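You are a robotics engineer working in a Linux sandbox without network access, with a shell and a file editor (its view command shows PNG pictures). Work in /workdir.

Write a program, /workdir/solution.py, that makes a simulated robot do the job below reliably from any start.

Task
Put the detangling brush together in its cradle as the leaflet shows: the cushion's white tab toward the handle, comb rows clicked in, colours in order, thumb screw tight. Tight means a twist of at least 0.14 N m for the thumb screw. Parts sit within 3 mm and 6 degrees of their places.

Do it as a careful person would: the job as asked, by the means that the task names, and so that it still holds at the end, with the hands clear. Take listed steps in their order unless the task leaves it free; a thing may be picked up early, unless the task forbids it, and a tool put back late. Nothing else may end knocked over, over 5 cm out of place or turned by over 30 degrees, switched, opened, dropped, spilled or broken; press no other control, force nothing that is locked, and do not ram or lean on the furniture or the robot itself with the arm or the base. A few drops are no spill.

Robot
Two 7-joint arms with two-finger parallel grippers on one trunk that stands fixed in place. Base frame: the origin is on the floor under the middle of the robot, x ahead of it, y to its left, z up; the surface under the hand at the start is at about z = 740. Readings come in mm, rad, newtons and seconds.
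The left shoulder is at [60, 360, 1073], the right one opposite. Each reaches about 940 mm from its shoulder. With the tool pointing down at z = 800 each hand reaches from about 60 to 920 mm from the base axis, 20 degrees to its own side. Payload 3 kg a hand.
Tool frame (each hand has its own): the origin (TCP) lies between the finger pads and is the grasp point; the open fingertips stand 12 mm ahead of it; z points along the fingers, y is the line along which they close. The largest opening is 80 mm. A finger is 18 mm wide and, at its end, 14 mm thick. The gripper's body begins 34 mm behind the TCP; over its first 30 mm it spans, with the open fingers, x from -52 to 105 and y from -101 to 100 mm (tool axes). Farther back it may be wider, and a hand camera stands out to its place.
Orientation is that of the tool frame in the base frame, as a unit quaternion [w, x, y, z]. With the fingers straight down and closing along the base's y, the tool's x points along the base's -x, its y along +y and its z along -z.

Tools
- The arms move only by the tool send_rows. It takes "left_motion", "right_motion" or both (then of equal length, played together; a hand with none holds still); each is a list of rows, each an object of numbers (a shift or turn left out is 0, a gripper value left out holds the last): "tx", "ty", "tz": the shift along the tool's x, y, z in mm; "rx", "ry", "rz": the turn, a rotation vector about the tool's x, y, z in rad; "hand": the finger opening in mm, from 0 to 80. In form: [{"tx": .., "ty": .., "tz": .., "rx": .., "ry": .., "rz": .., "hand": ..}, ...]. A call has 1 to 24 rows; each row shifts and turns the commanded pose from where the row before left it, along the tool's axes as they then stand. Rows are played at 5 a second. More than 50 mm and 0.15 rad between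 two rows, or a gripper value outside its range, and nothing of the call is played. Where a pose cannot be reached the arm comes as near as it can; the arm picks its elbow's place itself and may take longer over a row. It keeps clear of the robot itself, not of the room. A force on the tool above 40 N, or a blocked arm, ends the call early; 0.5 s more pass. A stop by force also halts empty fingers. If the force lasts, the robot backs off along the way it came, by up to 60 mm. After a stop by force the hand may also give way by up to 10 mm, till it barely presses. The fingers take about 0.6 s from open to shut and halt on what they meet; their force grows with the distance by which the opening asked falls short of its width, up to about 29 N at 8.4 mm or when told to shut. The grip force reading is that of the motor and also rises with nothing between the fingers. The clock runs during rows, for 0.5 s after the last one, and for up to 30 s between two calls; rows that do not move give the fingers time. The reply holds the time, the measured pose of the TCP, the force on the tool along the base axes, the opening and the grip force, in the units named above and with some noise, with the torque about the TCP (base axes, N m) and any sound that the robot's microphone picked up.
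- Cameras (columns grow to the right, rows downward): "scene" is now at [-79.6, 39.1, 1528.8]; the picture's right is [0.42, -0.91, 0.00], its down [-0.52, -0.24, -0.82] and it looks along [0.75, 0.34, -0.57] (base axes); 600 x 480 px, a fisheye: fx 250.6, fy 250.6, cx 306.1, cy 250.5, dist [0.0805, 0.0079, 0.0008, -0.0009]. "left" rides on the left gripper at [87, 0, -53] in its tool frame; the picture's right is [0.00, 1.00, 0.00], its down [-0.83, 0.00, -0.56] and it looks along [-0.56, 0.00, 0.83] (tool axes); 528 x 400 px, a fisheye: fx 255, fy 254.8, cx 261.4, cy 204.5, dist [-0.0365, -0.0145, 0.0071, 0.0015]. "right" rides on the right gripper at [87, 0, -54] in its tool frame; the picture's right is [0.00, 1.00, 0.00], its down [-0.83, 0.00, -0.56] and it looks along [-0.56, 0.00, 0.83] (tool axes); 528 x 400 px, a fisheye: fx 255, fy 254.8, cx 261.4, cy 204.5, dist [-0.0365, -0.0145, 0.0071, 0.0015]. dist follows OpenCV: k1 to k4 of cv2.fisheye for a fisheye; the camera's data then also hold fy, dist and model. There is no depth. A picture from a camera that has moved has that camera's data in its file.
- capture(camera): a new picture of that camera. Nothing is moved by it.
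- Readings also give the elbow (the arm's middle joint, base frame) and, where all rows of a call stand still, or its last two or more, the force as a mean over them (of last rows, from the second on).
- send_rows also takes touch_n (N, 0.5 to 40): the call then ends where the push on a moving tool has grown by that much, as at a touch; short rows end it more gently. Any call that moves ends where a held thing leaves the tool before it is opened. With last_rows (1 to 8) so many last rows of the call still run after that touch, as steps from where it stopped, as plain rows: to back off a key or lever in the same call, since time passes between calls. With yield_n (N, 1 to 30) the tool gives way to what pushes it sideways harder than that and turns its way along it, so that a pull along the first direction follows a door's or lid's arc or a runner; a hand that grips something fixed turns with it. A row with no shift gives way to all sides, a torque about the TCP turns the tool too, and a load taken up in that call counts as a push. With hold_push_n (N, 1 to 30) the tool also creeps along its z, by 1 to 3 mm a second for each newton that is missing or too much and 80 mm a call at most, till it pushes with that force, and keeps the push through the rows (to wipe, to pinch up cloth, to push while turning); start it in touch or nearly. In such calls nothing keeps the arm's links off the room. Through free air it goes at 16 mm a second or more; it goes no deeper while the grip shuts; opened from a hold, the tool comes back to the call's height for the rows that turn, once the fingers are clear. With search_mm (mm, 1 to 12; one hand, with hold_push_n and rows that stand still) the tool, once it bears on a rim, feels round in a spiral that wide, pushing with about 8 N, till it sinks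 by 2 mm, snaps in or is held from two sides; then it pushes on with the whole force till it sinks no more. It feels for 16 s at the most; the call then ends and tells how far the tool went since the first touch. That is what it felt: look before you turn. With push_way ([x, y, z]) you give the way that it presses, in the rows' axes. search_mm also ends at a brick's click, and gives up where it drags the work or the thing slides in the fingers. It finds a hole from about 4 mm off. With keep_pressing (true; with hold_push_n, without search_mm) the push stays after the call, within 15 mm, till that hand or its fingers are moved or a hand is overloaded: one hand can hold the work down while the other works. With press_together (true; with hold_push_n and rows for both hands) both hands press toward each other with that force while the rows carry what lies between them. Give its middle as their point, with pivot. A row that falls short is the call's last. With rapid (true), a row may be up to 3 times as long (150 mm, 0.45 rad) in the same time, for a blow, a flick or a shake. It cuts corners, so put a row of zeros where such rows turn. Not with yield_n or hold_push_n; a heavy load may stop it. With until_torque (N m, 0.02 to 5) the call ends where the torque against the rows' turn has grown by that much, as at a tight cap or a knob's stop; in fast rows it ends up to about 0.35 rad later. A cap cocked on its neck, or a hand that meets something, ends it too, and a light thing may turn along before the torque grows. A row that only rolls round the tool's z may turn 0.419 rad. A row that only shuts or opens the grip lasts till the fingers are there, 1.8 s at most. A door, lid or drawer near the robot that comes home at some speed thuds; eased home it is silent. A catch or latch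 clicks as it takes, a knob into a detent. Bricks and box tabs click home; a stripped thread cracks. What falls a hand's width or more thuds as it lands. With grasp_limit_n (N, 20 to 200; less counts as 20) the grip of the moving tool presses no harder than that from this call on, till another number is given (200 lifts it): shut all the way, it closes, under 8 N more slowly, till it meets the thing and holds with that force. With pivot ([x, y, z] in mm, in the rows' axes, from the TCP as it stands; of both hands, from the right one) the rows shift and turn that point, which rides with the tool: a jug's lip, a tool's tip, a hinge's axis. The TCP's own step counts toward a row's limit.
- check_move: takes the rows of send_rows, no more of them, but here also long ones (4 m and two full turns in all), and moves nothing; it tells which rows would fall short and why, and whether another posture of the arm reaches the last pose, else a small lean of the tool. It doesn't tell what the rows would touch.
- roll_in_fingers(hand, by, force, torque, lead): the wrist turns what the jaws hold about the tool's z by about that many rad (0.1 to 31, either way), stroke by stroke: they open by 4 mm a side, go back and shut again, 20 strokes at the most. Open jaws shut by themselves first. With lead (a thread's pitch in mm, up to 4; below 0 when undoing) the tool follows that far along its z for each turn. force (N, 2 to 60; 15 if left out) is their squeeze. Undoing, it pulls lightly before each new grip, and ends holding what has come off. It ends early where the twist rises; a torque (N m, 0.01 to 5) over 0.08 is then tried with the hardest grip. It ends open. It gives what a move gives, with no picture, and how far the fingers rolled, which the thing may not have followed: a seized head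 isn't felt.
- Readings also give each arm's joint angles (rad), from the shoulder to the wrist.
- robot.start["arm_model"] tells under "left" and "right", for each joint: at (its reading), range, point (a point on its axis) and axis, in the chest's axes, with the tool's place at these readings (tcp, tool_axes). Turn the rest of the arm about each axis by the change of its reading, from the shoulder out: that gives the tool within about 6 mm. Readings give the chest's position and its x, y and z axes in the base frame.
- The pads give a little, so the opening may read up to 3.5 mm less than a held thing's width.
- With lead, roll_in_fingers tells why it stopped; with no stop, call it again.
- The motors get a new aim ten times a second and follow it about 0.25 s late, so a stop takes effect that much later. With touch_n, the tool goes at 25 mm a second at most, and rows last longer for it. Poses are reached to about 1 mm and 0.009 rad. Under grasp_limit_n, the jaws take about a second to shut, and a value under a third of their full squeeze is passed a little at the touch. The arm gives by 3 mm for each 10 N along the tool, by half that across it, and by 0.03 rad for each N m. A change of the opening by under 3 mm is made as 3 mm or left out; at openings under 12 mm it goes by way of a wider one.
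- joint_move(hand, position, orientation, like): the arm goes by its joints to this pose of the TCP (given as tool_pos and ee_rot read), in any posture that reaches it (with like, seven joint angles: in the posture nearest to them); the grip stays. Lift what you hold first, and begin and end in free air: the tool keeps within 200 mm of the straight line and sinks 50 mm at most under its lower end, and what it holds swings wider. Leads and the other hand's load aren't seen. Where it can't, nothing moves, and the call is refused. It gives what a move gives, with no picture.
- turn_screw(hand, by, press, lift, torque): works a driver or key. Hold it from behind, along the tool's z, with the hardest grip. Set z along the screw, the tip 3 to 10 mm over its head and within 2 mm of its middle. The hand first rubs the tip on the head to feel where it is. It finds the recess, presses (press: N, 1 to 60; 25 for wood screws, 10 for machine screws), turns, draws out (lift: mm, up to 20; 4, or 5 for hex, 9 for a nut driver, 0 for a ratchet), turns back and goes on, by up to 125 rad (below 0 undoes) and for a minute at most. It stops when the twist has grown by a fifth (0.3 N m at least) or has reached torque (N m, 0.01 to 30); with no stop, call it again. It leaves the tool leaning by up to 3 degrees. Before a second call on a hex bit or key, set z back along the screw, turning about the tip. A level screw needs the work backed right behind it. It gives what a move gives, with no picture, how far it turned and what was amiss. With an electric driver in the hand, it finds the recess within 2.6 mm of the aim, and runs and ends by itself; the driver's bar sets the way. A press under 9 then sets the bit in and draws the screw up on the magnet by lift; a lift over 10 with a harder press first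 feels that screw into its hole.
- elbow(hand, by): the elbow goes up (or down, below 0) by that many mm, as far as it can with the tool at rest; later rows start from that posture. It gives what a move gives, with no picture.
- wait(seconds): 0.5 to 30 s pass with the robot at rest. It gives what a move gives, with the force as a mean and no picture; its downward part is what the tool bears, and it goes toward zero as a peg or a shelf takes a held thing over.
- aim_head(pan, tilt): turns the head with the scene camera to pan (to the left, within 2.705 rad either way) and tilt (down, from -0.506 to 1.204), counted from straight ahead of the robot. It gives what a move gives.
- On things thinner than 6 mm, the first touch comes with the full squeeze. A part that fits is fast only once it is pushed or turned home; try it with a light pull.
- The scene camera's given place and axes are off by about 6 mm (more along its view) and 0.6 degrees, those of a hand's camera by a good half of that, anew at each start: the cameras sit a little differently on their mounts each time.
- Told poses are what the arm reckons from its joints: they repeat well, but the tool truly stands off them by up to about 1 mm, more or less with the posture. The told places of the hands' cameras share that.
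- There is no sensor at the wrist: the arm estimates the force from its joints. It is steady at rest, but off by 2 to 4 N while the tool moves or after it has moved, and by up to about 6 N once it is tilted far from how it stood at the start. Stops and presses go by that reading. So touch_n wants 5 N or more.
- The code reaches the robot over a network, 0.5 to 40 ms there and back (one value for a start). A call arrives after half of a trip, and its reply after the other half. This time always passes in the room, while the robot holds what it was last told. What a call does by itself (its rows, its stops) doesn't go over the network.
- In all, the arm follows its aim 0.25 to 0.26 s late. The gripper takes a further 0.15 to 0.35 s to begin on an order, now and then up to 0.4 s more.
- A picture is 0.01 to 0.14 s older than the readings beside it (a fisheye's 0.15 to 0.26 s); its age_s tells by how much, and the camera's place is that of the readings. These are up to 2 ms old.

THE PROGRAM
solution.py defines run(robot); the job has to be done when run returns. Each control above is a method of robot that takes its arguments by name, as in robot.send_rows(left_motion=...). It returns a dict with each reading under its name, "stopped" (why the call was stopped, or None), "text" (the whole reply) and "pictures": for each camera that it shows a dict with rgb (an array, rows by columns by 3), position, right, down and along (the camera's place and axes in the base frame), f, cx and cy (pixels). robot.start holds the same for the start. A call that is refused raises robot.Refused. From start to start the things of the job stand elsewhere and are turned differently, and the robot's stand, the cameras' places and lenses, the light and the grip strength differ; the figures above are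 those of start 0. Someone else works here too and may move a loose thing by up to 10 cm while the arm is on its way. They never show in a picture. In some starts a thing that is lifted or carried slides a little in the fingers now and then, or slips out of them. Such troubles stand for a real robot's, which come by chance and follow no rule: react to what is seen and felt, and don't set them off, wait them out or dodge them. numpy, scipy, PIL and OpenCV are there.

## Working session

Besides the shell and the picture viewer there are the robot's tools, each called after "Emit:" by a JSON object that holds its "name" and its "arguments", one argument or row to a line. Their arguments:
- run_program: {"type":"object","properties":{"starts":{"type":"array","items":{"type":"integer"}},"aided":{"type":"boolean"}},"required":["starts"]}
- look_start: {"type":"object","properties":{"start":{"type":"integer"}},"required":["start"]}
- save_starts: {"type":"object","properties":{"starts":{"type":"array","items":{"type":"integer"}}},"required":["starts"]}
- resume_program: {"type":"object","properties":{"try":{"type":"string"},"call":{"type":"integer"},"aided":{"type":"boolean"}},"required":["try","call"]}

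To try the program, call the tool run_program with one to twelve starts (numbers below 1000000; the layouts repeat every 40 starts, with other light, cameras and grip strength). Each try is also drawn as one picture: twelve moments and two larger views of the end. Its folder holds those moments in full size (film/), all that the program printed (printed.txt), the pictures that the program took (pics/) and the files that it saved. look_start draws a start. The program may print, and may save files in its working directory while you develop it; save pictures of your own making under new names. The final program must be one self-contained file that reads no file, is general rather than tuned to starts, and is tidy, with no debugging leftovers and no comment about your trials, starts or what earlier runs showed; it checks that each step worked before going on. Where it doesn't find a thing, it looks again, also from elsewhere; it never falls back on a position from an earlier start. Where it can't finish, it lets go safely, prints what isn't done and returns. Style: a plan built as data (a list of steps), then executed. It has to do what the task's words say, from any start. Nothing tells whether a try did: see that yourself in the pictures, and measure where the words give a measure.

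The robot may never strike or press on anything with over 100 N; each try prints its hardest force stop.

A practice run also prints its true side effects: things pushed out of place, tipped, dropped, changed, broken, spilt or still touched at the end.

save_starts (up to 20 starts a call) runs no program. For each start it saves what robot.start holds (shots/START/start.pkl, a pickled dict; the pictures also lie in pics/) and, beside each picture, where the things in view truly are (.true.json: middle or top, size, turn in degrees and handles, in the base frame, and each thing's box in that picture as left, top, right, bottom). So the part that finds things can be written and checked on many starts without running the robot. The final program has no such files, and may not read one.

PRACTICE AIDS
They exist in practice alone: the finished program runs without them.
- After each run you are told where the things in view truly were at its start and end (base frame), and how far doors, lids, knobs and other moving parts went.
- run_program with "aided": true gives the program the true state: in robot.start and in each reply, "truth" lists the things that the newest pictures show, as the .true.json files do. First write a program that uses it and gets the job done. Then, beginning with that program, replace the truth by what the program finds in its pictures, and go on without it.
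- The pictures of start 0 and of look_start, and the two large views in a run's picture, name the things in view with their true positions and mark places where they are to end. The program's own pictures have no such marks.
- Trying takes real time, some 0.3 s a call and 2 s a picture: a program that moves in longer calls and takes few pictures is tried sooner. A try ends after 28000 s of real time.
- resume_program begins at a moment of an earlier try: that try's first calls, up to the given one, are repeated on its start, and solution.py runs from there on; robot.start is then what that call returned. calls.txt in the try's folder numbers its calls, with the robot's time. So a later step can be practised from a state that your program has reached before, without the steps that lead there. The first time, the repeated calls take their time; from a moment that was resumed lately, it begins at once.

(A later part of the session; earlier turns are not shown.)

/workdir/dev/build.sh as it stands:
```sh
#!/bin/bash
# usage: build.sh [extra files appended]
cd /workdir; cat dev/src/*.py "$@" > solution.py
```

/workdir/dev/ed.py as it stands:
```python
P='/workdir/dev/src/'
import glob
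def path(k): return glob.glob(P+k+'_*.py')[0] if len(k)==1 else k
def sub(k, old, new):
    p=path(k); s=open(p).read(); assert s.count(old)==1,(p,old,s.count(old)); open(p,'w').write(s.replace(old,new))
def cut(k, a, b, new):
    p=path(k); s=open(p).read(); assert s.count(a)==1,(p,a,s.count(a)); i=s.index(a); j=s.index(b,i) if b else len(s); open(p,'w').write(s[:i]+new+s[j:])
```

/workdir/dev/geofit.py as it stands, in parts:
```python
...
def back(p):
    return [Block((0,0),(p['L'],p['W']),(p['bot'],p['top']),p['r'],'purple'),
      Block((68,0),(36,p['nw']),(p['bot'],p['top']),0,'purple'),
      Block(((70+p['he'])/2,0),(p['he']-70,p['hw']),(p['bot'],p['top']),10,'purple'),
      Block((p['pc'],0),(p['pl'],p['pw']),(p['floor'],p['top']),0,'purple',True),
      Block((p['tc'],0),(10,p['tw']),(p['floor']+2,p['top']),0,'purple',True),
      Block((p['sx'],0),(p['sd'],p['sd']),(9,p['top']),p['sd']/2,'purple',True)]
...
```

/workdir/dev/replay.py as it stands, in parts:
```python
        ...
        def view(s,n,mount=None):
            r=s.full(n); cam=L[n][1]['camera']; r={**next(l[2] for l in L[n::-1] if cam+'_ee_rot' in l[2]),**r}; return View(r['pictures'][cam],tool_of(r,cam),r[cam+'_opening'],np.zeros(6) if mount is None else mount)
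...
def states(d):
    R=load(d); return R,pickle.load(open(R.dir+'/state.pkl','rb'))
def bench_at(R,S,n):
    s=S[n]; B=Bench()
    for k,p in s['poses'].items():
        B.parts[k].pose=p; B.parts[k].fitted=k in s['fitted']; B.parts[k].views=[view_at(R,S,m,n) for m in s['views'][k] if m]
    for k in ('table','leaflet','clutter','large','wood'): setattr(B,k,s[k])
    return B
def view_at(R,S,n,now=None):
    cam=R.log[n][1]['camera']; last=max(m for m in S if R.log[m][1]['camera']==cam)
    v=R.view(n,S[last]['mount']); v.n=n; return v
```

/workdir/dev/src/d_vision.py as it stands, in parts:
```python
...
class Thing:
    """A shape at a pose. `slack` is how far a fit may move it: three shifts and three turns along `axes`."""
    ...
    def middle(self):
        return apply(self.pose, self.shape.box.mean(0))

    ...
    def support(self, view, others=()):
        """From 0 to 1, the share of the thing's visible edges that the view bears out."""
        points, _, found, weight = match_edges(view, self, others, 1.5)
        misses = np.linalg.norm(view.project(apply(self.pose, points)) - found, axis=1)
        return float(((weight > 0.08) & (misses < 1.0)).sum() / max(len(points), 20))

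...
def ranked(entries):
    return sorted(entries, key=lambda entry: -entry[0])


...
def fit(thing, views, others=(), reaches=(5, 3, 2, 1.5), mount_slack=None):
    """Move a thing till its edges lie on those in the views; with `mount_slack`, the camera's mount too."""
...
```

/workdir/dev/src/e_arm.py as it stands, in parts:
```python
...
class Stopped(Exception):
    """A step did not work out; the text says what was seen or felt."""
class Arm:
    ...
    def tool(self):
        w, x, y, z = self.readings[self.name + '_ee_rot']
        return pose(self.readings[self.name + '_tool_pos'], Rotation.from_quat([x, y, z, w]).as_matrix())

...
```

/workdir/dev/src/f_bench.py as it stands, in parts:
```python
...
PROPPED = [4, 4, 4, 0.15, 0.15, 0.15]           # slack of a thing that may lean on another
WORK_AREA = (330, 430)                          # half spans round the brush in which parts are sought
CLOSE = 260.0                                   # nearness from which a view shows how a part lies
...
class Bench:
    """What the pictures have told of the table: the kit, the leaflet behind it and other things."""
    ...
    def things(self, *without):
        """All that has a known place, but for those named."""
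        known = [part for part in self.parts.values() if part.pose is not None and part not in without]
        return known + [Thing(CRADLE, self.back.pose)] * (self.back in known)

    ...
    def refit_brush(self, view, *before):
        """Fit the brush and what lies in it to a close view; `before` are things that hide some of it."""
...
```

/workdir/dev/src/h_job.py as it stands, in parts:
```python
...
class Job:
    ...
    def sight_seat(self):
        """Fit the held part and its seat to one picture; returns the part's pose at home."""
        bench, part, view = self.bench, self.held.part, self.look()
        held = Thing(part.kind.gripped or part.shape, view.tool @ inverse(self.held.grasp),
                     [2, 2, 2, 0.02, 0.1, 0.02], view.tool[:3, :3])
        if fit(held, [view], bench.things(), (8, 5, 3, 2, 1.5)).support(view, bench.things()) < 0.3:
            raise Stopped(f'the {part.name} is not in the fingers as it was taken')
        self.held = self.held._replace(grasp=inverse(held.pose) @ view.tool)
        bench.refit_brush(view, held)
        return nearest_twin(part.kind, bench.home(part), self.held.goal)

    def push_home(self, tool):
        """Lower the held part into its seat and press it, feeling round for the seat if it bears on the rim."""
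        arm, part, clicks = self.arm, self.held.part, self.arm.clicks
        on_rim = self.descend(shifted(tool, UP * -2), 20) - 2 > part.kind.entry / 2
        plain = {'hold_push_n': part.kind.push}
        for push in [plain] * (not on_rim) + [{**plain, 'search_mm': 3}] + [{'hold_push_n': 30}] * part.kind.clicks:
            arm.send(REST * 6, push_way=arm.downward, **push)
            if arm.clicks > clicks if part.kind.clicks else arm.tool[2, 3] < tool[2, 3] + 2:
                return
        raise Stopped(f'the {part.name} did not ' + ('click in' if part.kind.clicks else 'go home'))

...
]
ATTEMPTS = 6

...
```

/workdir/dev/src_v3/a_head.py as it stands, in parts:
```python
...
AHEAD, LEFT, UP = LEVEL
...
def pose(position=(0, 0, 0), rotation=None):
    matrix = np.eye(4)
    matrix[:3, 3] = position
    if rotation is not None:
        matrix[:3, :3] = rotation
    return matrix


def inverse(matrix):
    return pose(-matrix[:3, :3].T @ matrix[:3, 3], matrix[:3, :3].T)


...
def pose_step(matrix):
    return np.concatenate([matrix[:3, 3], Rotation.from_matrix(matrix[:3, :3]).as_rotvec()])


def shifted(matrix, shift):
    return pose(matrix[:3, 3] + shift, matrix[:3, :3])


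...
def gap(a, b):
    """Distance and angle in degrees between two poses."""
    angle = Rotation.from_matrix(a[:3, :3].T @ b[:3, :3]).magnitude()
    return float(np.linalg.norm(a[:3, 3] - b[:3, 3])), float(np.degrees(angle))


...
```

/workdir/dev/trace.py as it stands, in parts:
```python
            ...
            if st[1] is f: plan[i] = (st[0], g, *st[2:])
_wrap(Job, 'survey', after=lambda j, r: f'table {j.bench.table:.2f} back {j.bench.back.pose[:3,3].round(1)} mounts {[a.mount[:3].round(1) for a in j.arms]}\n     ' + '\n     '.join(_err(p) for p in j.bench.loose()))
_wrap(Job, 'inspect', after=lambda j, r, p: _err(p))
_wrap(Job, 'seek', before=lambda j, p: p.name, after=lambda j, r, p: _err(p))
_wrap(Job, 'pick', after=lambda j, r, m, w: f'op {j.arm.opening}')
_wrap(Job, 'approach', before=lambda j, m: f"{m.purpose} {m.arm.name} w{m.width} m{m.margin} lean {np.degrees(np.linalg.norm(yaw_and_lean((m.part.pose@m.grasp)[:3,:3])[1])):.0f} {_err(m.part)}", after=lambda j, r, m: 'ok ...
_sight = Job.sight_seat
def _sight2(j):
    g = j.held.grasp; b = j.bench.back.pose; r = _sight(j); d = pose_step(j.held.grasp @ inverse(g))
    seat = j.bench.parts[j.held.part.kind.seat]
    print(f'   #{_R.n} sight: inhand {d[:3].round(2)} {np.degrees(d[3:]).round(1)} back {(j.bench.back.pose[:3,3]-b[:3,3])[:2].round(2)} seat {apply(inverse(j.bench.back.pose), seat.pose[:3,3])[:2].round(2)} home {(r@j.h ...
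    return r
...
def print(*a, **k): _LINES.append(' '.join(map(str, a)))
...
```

View /workdir/runs/024_start45/film.png

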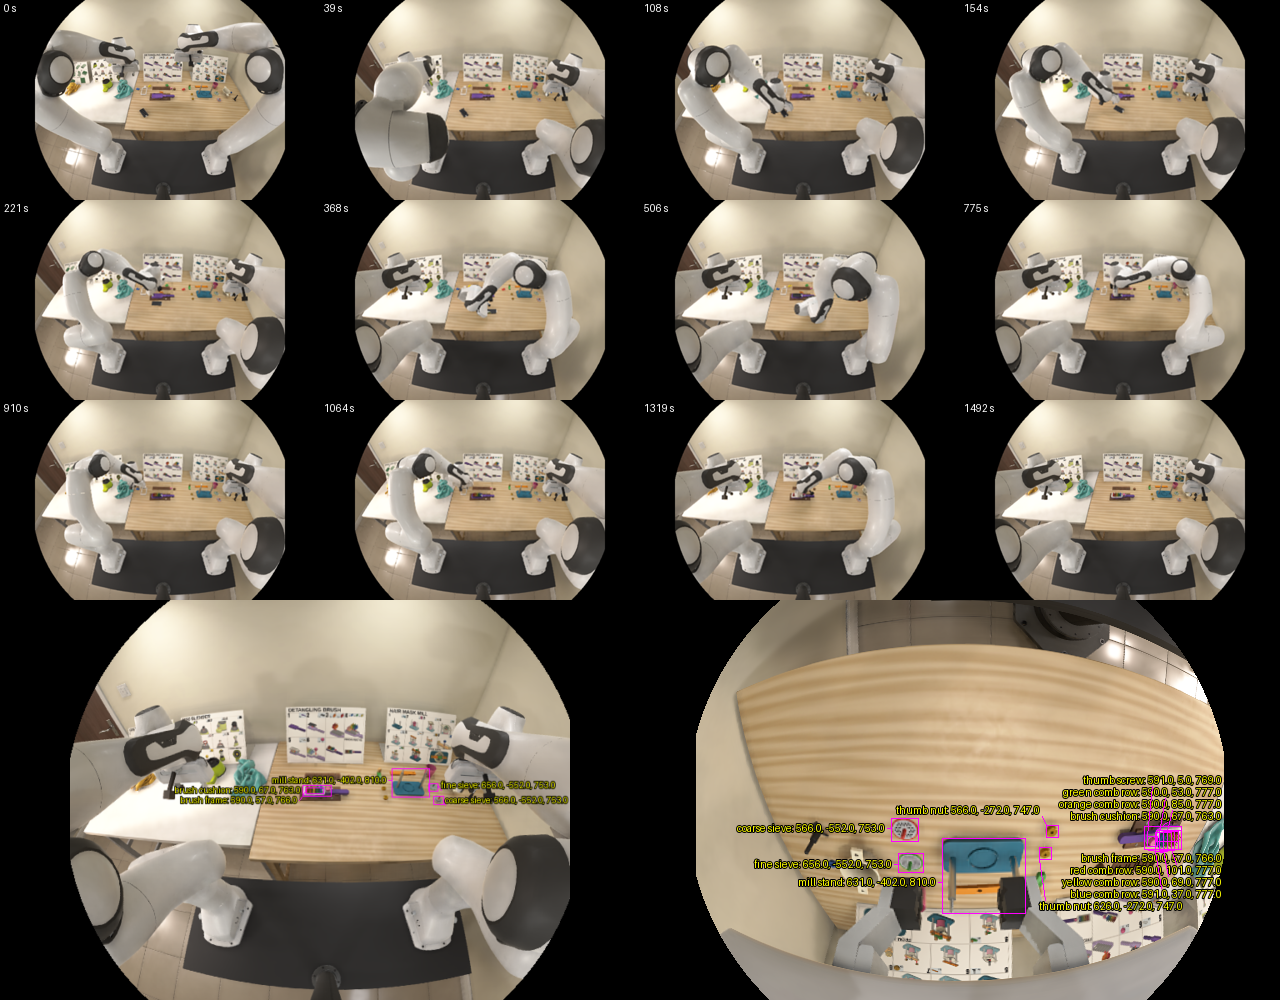

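```bash
cd /workdir; grep -B3 -A1 "not in the fingers" runs/023_start77/trace.txt | cut -c1-200; cat > /tmp/t.py <<'E'
from replay import *
ims=[]
for d,n0 in (('023_start42',489),('023_start77',None)):
    R,S=states(d)
    if n0 is None:
        import re; L=open(R.dir+'/trace.txt').read().split('\n'); i=next(i for i,l in enumerate(L) if 'not in the fingers' in l); n0=int(L[i+1].split()[0][1:])
    n=max(m for m in S if m<=n0); B=bench_at(R,S,n); v=view_at(R,S,n); name,grasp,_=S[n]['held']; p=B.parts[name]
    held=Thing(p.kind.gripped or p.shape, v.tool@inverse(grasp),[2,2,2,0.02,0.1,0.02],v.tool[:3,:3]); p0=held.pose
    t=[o for o in R.log[n][2]['truth'] if name.split()[0] in o['name']][0]
    print(d,n,held.middle.round(1),t['centre'],t['tilt'])
    fit(held,[v],B.things(),(8,5,3,2,1.5)); print(held.support(v,B.things()),held.middle.round(1),gap(p0,held.pose))
    ims.append(v.lens['rgb'][...,::-1])
cv2.imwrite('pics/m.png',np.hstack(ims))
E
./py /tmp/t.py
```

```text
      #338 send_rows {'touch_n': 6.0} [423.8, -223.1, 760.4] F [-0.6, -0.1, -1.2] op 35.9 ['stopped in row 11 (right hand): TOUCH']
#340 t752 approach fit right w36.5 m5.0 lean 0 green row [ 421.1 -211.7  756.5] r1/0  err [ 0.1  1.3 -0.5] ttilt 0
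   #349 pick -> op 36.3
click the green comb row in: the green row is not in the fingers as it was taken
#353 t776 lay_back op 35.1 held True
023_start42 489 [591.6 -43.1 808.1] [591.0, -43.0, 802.0] 3
0.2995049504950495 [591.8 -44.8 810.1] (2.4772546752600832, 3.608474601070547)
023_start77 353 [591.2 -97.5 818.1] [591.0, -97.0, 811.0] 0
0.27601809954751133 [590.4 -97.9 818.2] (0.7615691266193507, 2.206091559631575)
```

```bash
cd /workdir; cat > dev/sighttest.py <<'E'
from replay import *
import collections
st=collections.defaultdict(list)
for d in sorted(glob.glob('/workdir/runs/'+sys.argv[1]+'_start*')):
    R,S=states(d)
    for n in sorted(S):
        if S[n]['caller']!='sight_seat' or not S[n]['held']: continue
        name,grasp,_=S[n]['held']; B=Bench(); s=S[n]
        for k,p in s['poses'].items(): B.parts[k].pose=p
        v=view_at(R,S,n); p=B.parts[name]; p0=v.tool@inverse(grasp); res=[]
        t=[o for o in R.log[n][2]['truth'] if name.split()[0] in o['name'] and 'nut' not in o['name'] and 'holder' not in o['name']]
        for sl in (0,3.5,7):
            h=fit(Thing(p.kind.gripped or p.shape, shifted(p0,-UP*sl),[2,2,2,0.02,0.1,0.02],v.tool[:3,:3]),[v],B.things(),(8,5,3,2,1.5))
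            res.append((h.support(v,B.things()),h.pose[2,3]-p0[2,3],h.middle[2]-t[0]['centre'][2] if t else 0))
        st[name.split()[-1]].append(res[0])
        b=int(np.argmax([r[0] for r in res]))
        if res[0][0]<0.38 or res[b][0]>res[0][0]+0.04 and abs(res[b][1]-res[0][1])>1 or abs(res[0][2])>2: print(d[-11:],n,name,np.round(res,2).tolist())
for k,v in st.items(): v=np.array(v); print(k,len(v),'sup',np.percentile(v[:,0],[0,5,25,50]).round(2),'dz',np.percentile(v[:,1],[0,5,50,95,100]).round(1),'err',np.percentile(v[:,2],[0,5,50,95,100]).round(1))
E
./py -c "
from replay import *
R,S=states('023_start42'); print(set(s['caller'] for s in S.values()))"; timeout 550 ./py dev/sighttest.py 023
```

```text
{'look_near', 'screw_gap', 'circle_brush', 'sight_seat', 'insert', 'g', 'overview', 'approach'}
023_start42 82 cushion [[0.41, 0.58, 4.6], [0.88, -3.91, 0.01], [0.87, -3.94, -0.02]]
023_start42 86 cushion [[0.4, 0.95, 5.95], [0.87, -4.2, 0.64], [0.86, -4.27, 0.58]]
023_start42 489 frame [[0.3, 1.47, 8.14], [0.62, -4.03, 1.42], [0.64, -4.07, 1.38]]
023_start46 426 blue row [[0.62, -0.27, -1.53], [0.76, -1.6, -2.9], [0.44, -7.29, -8.54]]
023_start47 394 green row [[0.58, 0.48, 0.02], [0.63, -0.74, -1.22], [0.3, -7.42, -7.88]]
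023_start47 450 blue row [[0.51, -2.17, 0.39], [0.57, -3.11, -0.56], [0.69, -4.04, -1.56]]
023_start47 454 blue row [[0.35, -0.49, 7.5], [0.63, -6.75, 1.24], [0.64, -7.57, 0.43]]
023_start77 353 green row [[0.28, 0.16, 7.21], [0.77, -6.09, 0.95], [0.83, -6.48, 0.56]]
cushion 24 sup [0.4  0.47 0.82 0.86] dz [-0.5 -0.5 -0.1  0.6  0.9] err [-1.4 -1.   0.3  4.1  5.9]
row 109 sup [0.28 0.57 0.69 0.76] dz [-2.2 -0.6  0.1  0.7  1.1] err [-1.6 -1.1 -0.1  0.8  7.5]
frame 21 sup [0.3  0.54 0.64 0.73] dz [-1.6 -0.8 -0.   0.7  1.5] err [-1.1 -0.8  0.3  1.3  8.1]
screw 20 sup [0.5  0.5  0.6  0.72] dz [-1.2 -1.1 -0.2  0.5  0.6] err [-0.5 -0.4 -0.   1.   1.4]
```

```bash
cd /workdir; cat > /tmp/e.py <<'E'
from ed import *
cut('h', '''        held = Thing(part.kind.gripped or part.shape, view.tool''', '''        bench.refit_brush(view, held)''', '''        taken, others = view.tool @ inverse(self.held.grasp), bench.things()
        fits = [fit(Thing(part.kind.gripped or part.shape, shifted(taken, UP * -slide), IN_FINGERS, view.tool[:3, :3]),
                    [view], others, (8, 5, 3, 2, 1.5)) for slide in (0, 3.5, 7)]
        support, held = ranked((thing.support(view, others) - 0.03 * gap(thing.pose, taken)[0], thing) for thing in fits)[0]
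        if support < 0.25:
            raise Stopped(f'the {part.name} is not seen in the fingers')
        self.held = self.held._replace(grasp=inverse(held.pose) @ view.tool)
        if gap(held.pose, taken)[0] > 3.3:
            raise Stopped(f'the {part.name} has slid in the fingers')
''')
sub('f', '''WORK_AREA =''', '''IN_FINGERS = [2, 2, 2, 0.02, 0.1, 0.02]         # slack of a held thing, along the tool's axes
WORK_AREA =''')
sub('h', '''        plain = {'hold_push_n': part.kind.push}
        for push in [plain] * (not on_rim) + [{**plain, 'search_mm': 3}] + [{'hold_push_n': 30}] * part.kind.clicks:
''', '''        plain, firm = ({'hold_push_n': force} for force in (part.kind.push, min(2 * part.kind.push, 30)))
        for push in [plain] * (not on_rim) + [{**plain, 'search_mm': 3}, firm]:
''')
sub('h', 'ATTEMPTS = 6', 'ATTEMPTS = 8')
sub('dev/trace.py', '''j.bench.back.pose; r = _sight(j); d =''', '''j.bench.back.pose
    try: r = _sight(j)
    except Stopped: print('   sight: slid', pose_step(j.held.grasp @ inverse(g))[:3].round(1)); raise
    d =''')
E
./py /tmp/e.py; dev/build.sh dev/trace.py; ./py -c "import solution"; grep -n "blue row" -A8 runs/023_start47/trace.txt | sed -n '/approach fit/,+9p' | cut -c1-200
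```

```text
15-#77 t117 approach fit left w41 m3.5 lean 0 cushion [701.6 177.4 746.2] r0/0 ov 0.91 sup 0.84 nv3 err [0.6 0.4 0.2] ttilt 0
16-   #86 pick -> op 38.8
17-   #91 sight: inhand [0.01 0.08 0.25] [ 0.1 -0.1 -0.2] back [ 0.03 -0.24] seat [0. 0.] home [591.4 -31.3 776.4]
18-   #95 sight: inhand [ 0.28 -0.34 -0.42] [-0.1  0.2 -0. ] back [ 0.34 -0.31] seat [0. 0.] home [591.4 -32.  776. ]
19-      #98 send_rows {'hold_push_n': 10.0} [591.9, -32.4, 776.2] F [-2.0, 0.4, 8.6] op 38.8 []
--
81:   #409 inspect -> blue row [ 744.9 -206.9  744.6] r0/2 ov 0.82 sup 0.77 nv3 err [0.9 1.1 0.6] ttilt 90
82:#409 t674 approach shift right w36.5 m5.0 lean 1 blue row [ 744.9 -206.9  744.6] r0/2 ov 0.82 sup 0.77 nv3 err [0.9 1.1 0.6] ttilt 90
83-   #417 pick -> op 36.4
84-      #421 send_rows {'touch_n': 6.0} [422.7, -163.5, 756.1] F [-0.1, 0.6, 1.6] op 36.0 ['stopped in row 13 (right hand): TOUCH']
88:#437 t725 approach fit right w36.5 m5.0 lean 0 blue row [ 422.  -160.3  756.4] r1/0  err [ 0.   1.7 -0.6] ttilt 0
89-   #446 pick -> op 36.0
90-   #450 sight: inhand [0.   0.38 2.17] [ 0.1 -0.4  0.2] back [-0.02 -0.01] seat [-0.3  -0.17] home [591.7 -64.5 785.3]
91-   #454 sight: inhand [ 0.15 -0.12  0.49] [0.  0.9 0. ] back [-0.3   0.11] seat [0.05 0.28] home [591.7 -64.2 785.8]
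92-      #456 send_rows {'touch_n': 6.0} [591.7, -64.1, 794.9] F [0.8, 0.4, 1.3] op 35.0 ['stopped in row 8 (right hand): TOUCH']
93-      #457 send_rows {'hold_push_n': 24.0, 'search_mm': 3} [589.8, -65.3, 791.4] F [0.2, -0.2, 0.6] op 35.4 ['the right tool went since the first touch: [-2.1, -1.1, -3.3]', 'heard: snap', 'stopped
94:   #461 sits -> True blue row [590.8 -63.4 776.3] r1/0  err [ 0.8  1.6 -0.7] ttilt 0
95-   #472 inspect -> frame [724.2 103.8 744.1] r0/0 ov 0.75 sup 0.73 nv3 err [ 1.2 -0.2  0.1] ttilt 0
96-#472 t792 approach fit left w56 m5.0 lean 0 frame [724.2 103.8 744.1] r0/0 ov 0.75 sup 0.73 nv3 err [ 1.2 -0.2  0.1] ttilt 0
97-   #479 pick -> op 55.1
```

Emit:
{"name": "run_program", "arguments": {
  "starts": [48,49,50,51,52,53,54,55,56,57,58,59],
  "aided": true
}}

```text
start 48: the program ran to its end; ended at 1242 s after 621 calls; force stops 0; side effects: none; picture: runs/025_start48/film.png
truly, at the start (base frame, mm): brush cushion middle [487.0, 190.0, 746.0], turned -57.0 degrees; brush frame middle [671.0, 211.0, 744.0], turned 146.0 degrees; red comb row middle [797.0, 146.0, 744.0], turned -37.0 degrees; orange comb row middle [542.0, 284.0, 744.0], turned -164.0 degrees; yellow comb row middle [740.0, -158.0, 744.0], turned 124.0 degrees; green comb row middle [557.0, -168.0, 744.0], turned -70.0 degrees; blue comb row middle [665.0, -87.0, 744.0], turned -174.0 degrees; thumb screw middle [758.0, 36.0, 751.0], turned 80.0 degrees; thumb nut middle [626.0, -272.0, 747.0], turned -90.0 degrees; thumb nut middle [566.0, -272.0, 747.0], turned -90.0 degrees; crank middle [723.0, -263.0, 759.0], turned -5.0 degrees; mill stand middle [631.0, -402.0, 810.0], turned -90.0 degrees; brush back middle [591.0, 12.0, 755.0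], turned -90.0 degrees; bridge bar middle [746.0, -402.0, 745.0], turned -87.0 degrees; hair towel middle [701.0, 439.0, 761.0], its own corners [[778.0, 515.0, 743.0], [710.0, 458.0, 743.0], [563.0, 493.0, 778.0], [666.0, 317.0, 746.0]], 28% lying open; fine sieve middle [656.0, -552.0, 753.0], turned -90.0 degrees
truly, at the end (base frame, mm): brush cushion middle [591.0, 67.0, 763.0], turned -90.0 degrees; brush frame middle [592.0, 57.0, 766.0], turned -90.0 degrees; red comb row middle [591.0, 101.0, 777.0], turned -90.0 degrees; orange comb row middle [591.0, 85.0, 777.0], turned -90.0 degrees; yellow comb row middle [591.0, 69.0, 777.0], turned -90.0 degrees; green comb row middle [591.0, 53.0, 777.0], turned -90.0 degrees; blue comb row middle [591.0, 37.0, 777.0], turned -91.0 degrees; thumb screw middle [591.0, 5.0, 769.0], turned -103.0 degrees; coarse sieve middle [566.0, -552.0, 753.0], turned -90.0 degrees; mill stand middle [631.0, -402.0, 810.0], turned -90.0 degrees; thumb nut middle [566.0, -272.0, 747.0], turned -90.0 degrees; fine sieve middle [656.0, -552.0, 753.0], turned -90.0 degrees; thumb nut middle [626.0, -272.0, 747.0], turned -90.0 degrees
TIGHT 0 troubles

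start 49: the program ran to its end; ended at 968 s after 544 calls; force stops 0; side effects: none; picture: runs/025_start49/film.png
truly, at the start (base frame, mm): brush cushion middle [514.0, 123.0, 746.0], turned 104.0 degrees; brush frame middle [680.0, 107.0, 744.0], turned -20.0 degrees; red comb row middle [768.0, -159.0, 744.0], turned -155.0 degrees; orange comb row middle [786.0, 92.0, 744.0], turned -91.0 degrees; yellow comb row middle [534.0, -95.0, 748.0], turned 157.0 degrees; green comb row middle [772.0, -91.0, 744.0], turned 150.0 degrees; blue comb row middle [657.0, -20.0, 744.0], turned 147.0 degrees; thumb screw middle [780.0, -15.0, 751.0], turned 141.0 degrees; hair towel middle [702.0, 339.0, 761.0], its own corners [[778.0, 415.0, 743.0], [710.0, 358.0, 743.0], [563.0, 393.0, 778.0], [666.0, 216.0, 746.0]], 28% lying open; thumb nut middle [626.0, -372.0, 747.0], turned -90.0 degrees; thumb nut middle [566.0, -372.0, 747.0], turned -90.0 degrees; crank middle [723.0, -364.0, 759.0], turned -5.0 degrees; brush back middle [591.0, -88.0, 755.0], turned -90.0 degrees; mill stand middle [631.0, -502.0, 810.0], turned -90.0 degrees; bridge bar middle [746.0, -502.0, 745.0], turned -87.0 degrees; mini blender base middle [739.0, 547.0, 782.0], turned -90.0 degrees
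truly, at the end (base frame, mm): brush cushion middle [592.0, -33.0, 763.0], turned -90.0 degrees; brush frame middle [442.0, 130.0, 744.0], turned -90.0 degrees; red comb row middle [592.0, 1.0, 777.0], turned -90.0 degrees; orange comb row middle [592.0, -15.0, 777.0], turned -91.0 degrees; yellow comb row middle [592.0, -31.0, 777.0], turned -90.0 degrees; green comb row middle [592.0, -47.0, 777.0], turned -90.0 degrees; blue comb row middle [657.0, -34.0, 744.0], turned 129.0 degrees; thumb screw middle [385.0, -33.0, 751.0], turned 1.0 degrees; thumb nut middle [566.0, -372.0, 747.0], turned -90.0 degrees; mill stand middle [631.0, -502.0, 810.0], turned -90.0 degrees; thumb nut middle [626.0, -372.0, 747.0], turned -90.0 degrees; coarse sieve middle [566.0, -652.0, 753.0], turned -90.0 degrees
FAILED 9 troubles

start 50: the program ran to its end; ended at 1246 s after 620 calls; force stops 0; side effects: none; picture: runs/025_start50/film.png
truly, at the start (base frame, mm): brush cushion middle [787.0, -78.0, 746.0], turned -104.0 degrees; brush frame middle [665.0, 30.0, 744.0], turned 1.0 degrees; red comb row middle [630.0, 40.0, 747.0], turned -97.0 degrees; orange comb row middle [484.0, -172.0, 744.0], turned -37.0 degrees; yellow comb row middle [773.0, 65.0, 744.0], turned -158.0 degrees; green comb row middle [465.0, -100.0, 744.0], turned -40.0 degrees; blue comb row middle [648.0, 91.0, 744.0], turned -44.0 degrees; thumb screw middle [603.0, -363.0, 751.0], turned 173.0 degrees; brush back middle [591.0, -188.0, 755.0], turned -90.0 degrees; hair towel middle [702.0, 239.0, 761.0], its own corners [[778.0, 315.0, 743.0], [710.0, 258.0, 743.0], [563.0, 293.0, 778.0], [666.0, 117.0, 746.0]], 28% lying open; mini blender base middle [739.0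, 447.0, 782.0], turned -90.0 degrees; thumb nut middle [566.0, -472.0, 747.0], turned -90.0 degrees; thumb nut middle [626.0, -472.0, 747.0], turned -90.0 degrees; crank middle [723.0, -463.0, 759.0], turned -5.0 degrees
truly, at the end (base frame, mm): brush cushion middle [591.0, -133.0, 763.0], turned -90.0 degrees; brush frame middle [592.0, -143.0, 766.0], turned -90.0 degrees; red comb row middle [591.0, -99.0, 777.0], turned -89.0 degrees; orange comb row middle [591.0, -115.0, 777.0], turned -90.0 degrees; yellow comb row middle [591.0, -131.0, 777.0], turned -89.0 degrees; green comb row middle [591.0, -147.0, 777.0], turned -90.0 degrees; blue comb row middle [591.0, -163.0, 777.0], turned -90.0 degrees; thumb screw middle [591.0, -195.0, 769.0], turned -95.0 degrees; thumb nut middle [566.0, -472.0, 747.0], turned -90.0 degrees; thumb nut middle [626.0, -472.0, 747.0], turned -90.0 degrees; mill stand middle [631.0, -602.0, 810.0], turned -90.0 degrees
TIGHT 0 troubles

start 51: the program ran to its end; ended at 1267 s after 620 calls; force stops 0; side effects: none; picture: runs/025_start51/film.png
truly, at the start (base frame, mm): brush cushion middle [454.0, 4.0, 746.0], turned 123.0 degrees; brush frame middle [723.0, 53.0, 744.0], turned 2.0 degrees; red comb row middle [560.0, -330.0, 744.0], turned 115.0 degrees; orange comb row middle [722.0, 113.0, 744.0], turned 85.0 degrees; yellow comb row middle [591.0, 54.0, 744.0], turned 158.0 degrees; green comb row middle [783.0, -185.0, 744.0], turned 46.0 degrees; blue comb row middle [796.0, 61.0, 747.0], turned 12.0 degrees; thumb screw middle [755.0, -89.0, 754.0], turned -24.0 degrees; hair towel middle [702.0, 289.0, 761.0], its own corners [[778.0, 365.0, 743.0], [710.0, 308.0, 743.0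], [563.0, 343.0, 778.0], [666.0, 166.0, 746.0]], 28% lying open; thumb nut middle [566.0, -422.0, 747.0], turned -90.0 degrees; thumb nut middle [626.0, -422.0, 747.0], turned -90.0 degrees; brush back middle [591.0, -138.0, 755.0], turned -90.0 degrees; crank middle [723.0, -414.0, 759.0], turned -5.0 degrees; mill stand middle [631.0, -552.0, 810.0], turned -90.0 degrees; mini blender base middle [739.0, 497.0, 782.0], turned -90.0 degrees
truly, at the end (base frame, mm): brush cushion middle [590.0, -83.0, 763.0], turned -90.0 degrees; brush frame middle [591.0, -93.0, 766.0], turned -90.0 degrees; red comb row middle [590.0, -49.0, 777.0], turned -89.0 degrees; orange comb row middle [590.0, -65.0, 777.0], turned -89.0 degrees; yellow comb row middle [590.0, -81.0, 777.0], turned -90.0 degrees; green comb row middle [591.0, -97.0, 777.0], turned -90.0 degrees; blue comb row middle [591.0, -113.0, 777.0], turned -89.0 degrees; thumb screw middle [591.0, -145.0, 769.0], turned -144.0 degrees; thumb nut middle [566.0, -422.0, 747.0], turned -90.0 degrees; thumb nut middle [626.0, -422.0, 747.0], turned -90.0 degrees; mill stand middle [631.0, -552.0, 810.0], turned -90.0 degrees
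TIGHT 1 troubles

start 52: the program ran to its end; ended at 1240 s after 633 calls; force stops 0; side effects: none; picture: runs/025_start52/film.png
truly, at the start (base frame, mm): brush cushion middle [649.0, 142.0, 746.0], turned -55.0 degrees; brush frame middle [829.0, -105.0, 744.0], turned 85.0 degrees; red comb row middle [586.0, -264.0, 744.0], turned 26.0 degrees; orange comb row middle [716.0, -102.0, 744.0], turned -1.0 degrees; yellow comb row middle [727.0, -249.0, 744.0], turned -98.0 degrees; green comb row middle [829.0, -222.0, 744.0], turned 163.0 degrees; blue comb row middle [515.0, 120.0, 744.0], turned -149.0 degrees; thumb screw middle [778.0, 162.0, 751.0], turned 131.0 degrees; thumb nut middle [616.0, -372.0, 747.0], turned -90.0 degrees; thumb nut middle [676.0, -372.0, 747.0], turned -90.0 degrees; mill stand middle [681.0, -502.0, 810.0], turned -90.0 degrees; hair towel middle [751.0, 339.0, 761.0], its own corners [[828.0, 415.0, 743.0], [760.0, 358.0, 743.0], [613.0, 393.0, 778.0], [716.0, 217.0, 746.0]], 28% lying open; brush back middle [641.0, -88.0, 755.0], turned -90.0 degrees; crank middle [773.0, -363.0, 759.0], turned -5.0 degrees; bridge bar middle [796.0, -502.0, 745.0], turned -87.0 degrees; coarse sieve middle [616.0, -652.0, 753.0], turned -90.0 degrees
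truly, at the end (base frame, mm): brush cushion middle [641.0, -33.0, 763.0], turned -90.0 degrees; brush frame middle [641.0, -43.0, 766.0], turned -90.0 degrees; red comb row middle [641.0, 1.0, 777.0], turned -89.0 degrees; orange comb row middle [641.0, -15.0, 777.0], turned -90.0 degrees; yellow comb row middle [641.0, -31.0, 777.0], turned -90.0 degrees; green comb row middle [641.0, -47.0, 777.0], turned -91.0 degrees; blue comb row middle [641.0, -63.0, 777.0], turned -90.0 degrees; thumb screw middle [641.0, -95.0, 769.0], turned -95.0 degrees; thumb nut middle [616.0, -372.0, 747.0], turned -90.0 degrees; mill stand middle [681.0, -502.0, 810.0], turned -90.0 degrees
TIGHT 2 troubles

start 53: the program ran to its end; ended at 1300 s after 674 calls; force stops 0; side effects: none; picture: runs/025_start53/film.png
truly, at the start (base frame, mm): brush cushion middle [399.0, -27.0, 746.0], turned -116.0 degrees; brush frame middle [663.0, 59.0, 744.0], turned -161.0 degrees; red comb row middle [777.0, 97.0, 744.0], turned -106.0 degrees; orange comb row middle [698.0, 27.0, 748.0], turned -100.0 degrees; yellow comb row middle [667.0, -210.0, 744.0], turned -173.0 degrees; green comb row middle [784.0, -196.0, 744.0], turned -91.0 degrees; blue comb row middle [614.0, -297.0, 744.0], turned 28.0 degrees; thumb screw middle [779.0, -111.0, 751.0], turned -177.0 degrees; hair towel middle [702.0, 289.0, 761.0], its own corners [[778.0, 365.0, 743.0], [710.0, 308.0, 743.0], [563.0, 343.0, 778.0], [666.0, 167.0, 746.0]], 28% lying open; thumb nut middle [566.0, -422.0, 747.0], turned -90.0 degrees; thumb nut middle [626.0, -422.0, 747.0], turned -90.0 degrees; brush back middle [591.0, -138.0, 755.0], turned -90.0 degrees; crank middle [723.0, -413.0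, 759.0], turned -5.0 degrees; mill stand middle [631.0, -552.0, 810.0], turned -90.0 degrees; leaflet middle [933.0, -82.0, 873.0], turned -90.0 degrees
truly, at the end (base frame, mm): brush cushion middle [591.0, -85.0, 763.0], turned -89.0 degrees; brush frame middle [591.0, -95.0, 766.0], turned -89.0 degrees; red comb row middle [590.0, -50.0, 777.0], turned -88.0 degrees; orange comb row middle [590.0, -66.0, 777.0], turned -89.0 degrees; yellow comb row middle [591.0, -82.0, 777.0], turned -89.0 degrees; green comb row middle [591.0, -98.0, 777.0], turned -90.0 degrees; blue comb row middle [591.0, -114.0, 777.0], turned -89.0 degrees; thumb screw middle [591.0, -146.0, 769.0], turned -117.0 degrees; thumb nut middle [566.0, -422.0, 747.0], turned -90.0 degrees; thumb nut middle [626.0, -422.0, 747.0], turned -90.0 degrees; mill stand middle [631.0, -552.0, 810.0], turned -90.0 degrees
TIGHT 5 troubles

start 54: the program ran to its end; ended at 1190 s after 598 calls; force stops 0; side effects: none; picture: runs/025_start54/film.png
truly, at the start (base frame, mm): brush cushion middle [546.0, 123.0, 746.0], turned -61.0 degrees; brush frame middle [688.0, 147.0, 744.0], turned 21.0 degrees; red comb row middle [845.0, -260.0, 744.0], turned -78.0 degrees; orange comb row middle [607.0, -133.0, 744.0], turned -100.0 degrees; yellow comb row middle [802.0, 130.0, 744.0], turned 3.0 degrees; green comb row middle [732.0, -263.0, 744.0], turned -2.0 degrees; blue comb row middle [862.0, 112.0, 744.0], turned 35.0 degrees; thumb screw middle [750.0, 23.0, 751.0], turned -177.0 degrees; thumb nut middle [666.0, -322.0, 747.0], turned -90.0 degrees; brush back middle [691.0, -38.0, 755.0], turned -90.0 degrees; thumb nut middle [726.0, -322.0, 747.0],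 turned -90.0 degrees; mill stand middle [731.0, -452.0, 810.0], turned -90.0 degrees; crank middle [823.0, -314.0, 759.0], turned -5.0 degrees; hair towel middle [802.0, 389.0, 761.0], its own corners [[878.0, 465.0, 743.0], [810.0, 408.0, 743.0], [663.0, 443.0, 778.0], [766.0, 266.0, 746.0]], 28% lying open
truly, at the end (base frame, mm): brush cushion middle [691.0, 17.0, 763.0], turned -90.0 degrees; brush frame middle [692.0, 7.0, 766.0], turned -90.0 degrees; red comb row middle [691.0, 51.0, 777.0], turned -89.0 degrees; orange comb row middle [691.0, 35.0, 777.0], turned -90.0 degrees; yellow comb row middle [691.0, 19.0, 777.0], turned -89.0 degrees; green comb row middle [691.0, 3.0, 777.0], turned -90.0 degrees; blue comb row middle [691.0, -13.0, 777.0], turned -90.0 degrees; thumb screw middle [691.0, -46.0, 769.0], turned 88.0 degrees
TIGHT 0 troubles

start 55: the program ran to its end; ended at 1172 s after 593 calls; force stops 0; side effects: none; picture: runs/025_start55/film.png
truly, at the start (base frame, mm): brush cushion middle [564.0, 100.0, 746.0], turned -1.0 degrees; brush frame middle [683.0, 130.0, 744.0], turned -101.0 degrees; red comb row middle [477.0, 61.0, 744.0], turned 116.0 degrees; orange comb row middle [628.0, -255.0, 744.0], turned -1.0 degrees; yellow comb row middle [762.0, -1.0, 744.0], turned -73.0 degrees; green comb row middle [502.0, -34.0, 744.0], turned -88.0 degrees; blue comb row middle [755.0, 126.0, 744.0], turned -107.0 degrees; thumb screw middle [767.0, -114.0, 751.0], turned -97.0 degrees; hair towel middle [702.0, 339.0, 761.0], its own corners [[778.0, 415.0, 743.0], [710.0, 358.0, 743.0], [563.0, 393.0, 778.0], [666.0, 216.0, 746.0]], 28% lying open; brush back middle [591.0, -88.0, 755.0], turned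 -90.0 degrees; leaflet middle [918.0, -65.0, 873.0], turned -91.0 degrees; crank middle [723.0, -364.0, 759.0], turned -5.0 degrees; thumb nut middle [626.0, -372.0, 747.0], turned -90.0 degrees; thumb nut middle [566.0, -372.0, 747.0], turned -90.0 degrees; mini blender base middle [739.0, 547.0, 782.0], turned -90.0 degrees; mill stand middle [631.0, -502.0, 810.0], turned -90.0 degrees
truly, at the end (base frame, mm): brush cushion middle [590.0, -34.0, 763.0], turned -90.0 degrees; brush frame middle [590.0, -44.0, 766.0], turned -90.0 degrees; red comb row middle [590.0, 1.0, 777.0], turned -88.0 degrees; orange comb row middle [590.0, -15.0, 777.0], turned -88.0 degrees; yellow comb row middle [590.0, -31.0, 777.0], turned -89.0 degrees; green comb row middle [590.0, -47.0, 777.0], turned -91.0 degrees; blue comb row middle [590.0, -63.0, 777.0], turned -91.0 degrees; thumb screw middle [591.0, -96.0, 769.0], turned -96.0 degrees; thumb nut middle [566.0, -372.0, 747.0], turned -90.0 degrees; mill stand middle [631.0, -502.0, 810.0], turned -90.0 degrees; thumb nut middle [626.0, -372.0, 747.0], turned -90.0 degrees; coarse sieve middle [566.0, -652.0, 753.0], turned -90.0 degrees
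TIGHT 0 troubles

start 56: the program ran to its end; ended at 1202 s after 590 calls; force stops 0; side effects: none; picture: runs/025_start56/film.png
truly, at the start (base frame, mm): brush cushion middle [474.0, 54.0, 746.0], turned -86.0 degrees; brush frame middle [749.0, 111.0, 744.0], turned 104.0 degrees; red comb row middle [654.0, -212.0, 744.0], turned 6.0 degrees; orange comb row middle [652.0, 97.0, 744.0], turned -16.0 degrees; yellow comb row middle [767.0, -226.0, 744.0], turned 107.0 degrees; green comb row middle [671.0, 23.0, 745.0], turned 165.0 degrees; blue comb row middle [786.0, -11.0, 744.0], turned 115.0 degrees; thumb screw middle [721.0, -23.0, 755.0], turned -97.0 degrees; hair towel middle [702.0, 339.0, 761.0], its own corners [[778.0, 415.0, 743.0], [710.0, 358.0, 743.0], [563.0, 393.0, 778.0], [666.0, 216.0, 746.0]], 28% lying open; thumb nut middle [566.0, -372.0, 747.0], turned -90.0 degrees; thumb nut middle [626.0, -372.0, 747.0], turned -90.0 degrees; mill stand middle [631.0, -502.0, 810.0], turned -90.0 degrees; crank middle [723.0, -364.0, 759.0], turned -5.0 degrees; brush back middle [591.0, -88.0, 755.0], turned -90.0 degrees; bridge bar middle [746.0, -502.0, 745.0], turned -87.0 degrees
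truly, at the end (base frame, mm): brush cushion middle [591.0, -34.0, 763.0], turned -90.0 degrees; brush frame middle [592.0, -43.0, 766.0], turned -90.0 degrees; red comb row middle [591.0, 1.0, 777.0], turned -90.0 degrees; orange comb row middle [591.0, -15.0, 777.0], turned -89.0 degrees; yellow comb row middle [591.0, -31.0, 777.0], turned -90.0 degrees; green comb row middle [591.0, -47.0, 777.0], turned -90.0 degrees; blue comb row middle [591.0, -63.0, 777.0], turned -90.0 degrees; thumb screw middle [591.0, -96.0, 769.0], turned -93.0 degrees; thumb nut middle [566.0, -372.0, 747.0], turned -90.0 degrees; mill stand middle [631.0, -502.0, 810.0], turned -90.0 degrees; thumb nut middle [626.0, -372.0, 747.0], turned -90.0 degrees; coarse sieve middle [566.0, -652.0, 753.0], turned -90.0 degrees
TIGHT 0 troubles

start 57: the program ran to its end; ended at 1299 s after 646 calls; force stops 0; side effects: none; picture: runs/025_start57/film.png
truly, at the start (base frame, mm): brush cushion middle [488.0, 165.0, 746.0], turned -104.0 degrees; brush frame middle [771.0, 212.0, 744.0], turned -107.0 degrees; red comb row middle [759.0, -151.0, 744.0], turned 167.0 degrees; orange comb row middle [800.0, 2.0, 744.0], turned 30.0 degrees; yellow comb row middle [649.0, -140.0, 744.0], turned 61.0 degrees; green comb row middle [690.0, 203.0, 744.0], turned 6.0 degrees; blue comb row middle [631.0, 198.0, 744.0], turned 1.0 degrees; thumb screw middle [683.0, -72.0, 751.0], turned 72.0 degrees; thumb nut middle [626.0, -272.0, 747.0], turned -90.0 degrees; thumb nut middle [566.0, -272.0, 747.0], turned -90.0 degrees; crank middle [723.0, -264.0, 759.0], turned -5.0 degrees; mill stand middle [631.0, -402.0, 810.0], turned -90.0 degrees; hair towel middle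 [702.0, 439.0, 761.0], its own corners [[778.0, 515.0, 743.0], [710.0, 458.0, 743.0], [563.0, 493.0, 778.0], [666.0, 316.0, 746.0]], 28% lying open; brush back middle [591.0, 12.0, 755.0], turned -90.0 degrees; bridge bar middle [746.0, -402.0, 745.0], turned -87.0 degrees; coarse sieve middle [566.0, -552.0, 753.0], turned -90.0 degrees
truly, at the end (base frame, mm): brush cushion middle [591.0, 66.0, 763.0], turned -90.0 degrees; brush frame middle [592.0, 57.0, 766.0], turned -90.0 degrees; red comb row middle [591.0, 101.0, 777.0], turned -89.0 degrees; orange comb row middle [591.0, 85.0, 777.0], turned -90.0 degrees; yellow comb row middle [591.0, 69.0, 777.0], turned -90.0 degrees; green comb row middle [591.0, 53.0, 777.0], turned -90.0 degrees; blue comb row middle [591.0, 37.0, 777.0], turned -90.0 degrees; thumb screw middle [591.0, 4.0, 769.0], turned -55.0 degrees; coarse sieve middle [566.0, -552.0, 753.0], turned -90.0 degrees; mill stand middle [631.0, -402.0, 810.0], turned -90.0 degrees; thumb nut middle [566.0, -272.0, 747.0], turned -90.0 degrees; fine sieve middle [656.0, -552.0, 753.0], turned -90.0 degrees; thumb nut middle [626.0, -272.0, 747.0], turned -90.0 degrees
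TIGHT 2 troubles

start 58: the program ran to its end; ended at 1224 s after 619 calls; force stops 0; side effects: none; picture: runs/025_start58/film.png
truly, at the start (base frame, mm): brush cushion middle [482.0, 201.0, 746.0], turned 155.0 degrees; brush frame middle [683.0, 158.0, 744.0], turned 120.0 degrees; red comb row middle [709.0, -224.0, 744.0], turned 60.0 degrees; orange comb row middle [581.0, 194.0, 744.0], turned 127.0 degrees; yellow comb row middle [788.0, 189.0, 744.0], turned -139.0 degrees; green comb row middle [426.0, 27.0, 744.0], turned -132.0 degrees; blue comb row middle [787.0, -5.0, 744.0], turned -61.0 degrees; thumb screw middle [712.0, -127.0, 751.0], turned -158.0 degrees; brush back middle [591.0, -38.0, 755.0], turned -90.0 degrees; thumb nut middle [566.0, -322.0, 747.0], turned -90.0 degrees; thumb nut middle [626.0, -322.0, 747.0], turned -90.0 degrees; hair towel middle [701.0, 389.0, 761.0], its own corners [[778.0, 465.0, 743.0], [710.0, 408.0, 743.0], [563.0, 443.0, 778.0], [666.0, 267.0, 746.0]], 28% lying open; crank middle [723.0, -313.0, 759.0], turned -5.0 degrees; mill stand middle [631.0, -452.0, 810.0], turned -90.0 degrees
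truly, at the end (base frame, mm): brush cushion middle [590.0, 16.0, 763.0], turned -90.0 degrees; brush frame middle [590.0, 7.0, 766.0], turned -90.0 degrees; red comb row middle [590.0, 51.0, 777.0], turned -90.0 degrees; orange comb row middle [590.0, 35.0, 777.0], turned -90.0 degrees; yellow comb row middle [590.0, 19.0, 777.0], turned -90.0 degrees; green comb row middle [591.0, 3.0, 777.0], turned -91.0 degrees; blue comb row middle [591.0, -13.0, 777.0], turned -90.0 degrees; thumb screw middle [591.0, -45.0, 769.0], turned -166.0 degrees; thumb nut middle [566.0, -322.0, 747.0], turned -90.0 degrees; coarse sieve middle [566.0, -602.0, 753.0], turned -90.0 degrees; mill stand middle [631.0, -452.0, 810.0], turned -90.0 degrees; thumb nut middle [626.0, -322.0, 747.0], turned -90.0 degrees
TIGHT 0 troubles

start 59: the program ran to its end; ended at 1214 s after 592 calls; force stops 0; side effects: none; picture: runs/025_start59/film.png
truly, at the start (base frame, mm): brush cushion middle [512.0, 121.0, 746.0], turned 163.0 degrees; brush frame middle [768.0, 140.0, 744.0], turned 23.0 degrees; red comb row middle [705.0, -224.0, 744.0], turned -90.0 degrees; orange comb row middle [838.0, 135.0, 744.0], turned -148.0 degrees; yellow comb row middle [803.0, -87.0, 745.0], turned -52.0 degrees; green comb row middle [589.0, 203.0, 744.0], turned -44.0 degrees; blue comb row middle [735.0, 205.0, 744.0], turned 157.0 degrees; thumb screw middle [769.0, -12.0, 756.0], turned -141.0 degrees; thumb nut middle [616.0, -322.0, 747.0], turned -90.0 degrees; thumb nut middle [676.0, -322.0, 747.0], turned -90.0 degrees; brush back middle [641.0, -38.0, 755.0], turned -90.0 degrees; crank middle [773.0, -314.0, 759.0], turned -5.0 degrees; mill stand middle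 [681.0, -452.0, 810.0], turned -90.0 degrees; hair towel middle [752.0, 389.0, 761.0], its own corners [[828.0, 465.0, 743.0], [760.0, 408.0, 743.0], [613.0, 443.0, 778.0], [716.0, 266.0, 746.0]], 28% lying open; bridge bar middle [796.0, -452.0, 745.0], turned -87.0 degrees
truly, at the end (base frame, mm): brush cushion middle [640.0, 16.0, 763.0], turned -90.0 degrees; brush frame middle [640.0, 6.0, 766.0], turned -90.0 degrees; red comb row middle [640.0, 51.0, 777.0], turned -89.0 degrees; orange comb row middle [640.0, 35.0, 777.0], turned -90.0 degrees; yellow comb row middle [640.0, 19.0, 777.0], turned -90.0 degrees; green comb row middle [640.0, 3.0, 777.0], turned -90.0 degrees; blue comb row middle [640.0, -13.0, 778.0], turned -90.0 degrees; thumb screw middle [641.0, -46.0, 769.0], turned -166.0 degrees; thumb nut middle [616.0, -322.0, 747.0], turned -90.0 degrees; coarse sieve middle [616.0, -602.0, 753.0], turned -90.0 degrees; mill stand middle [681.0, -452.0, 810.0], turned -90.0 degrees
TIGHT 0 troubles
```

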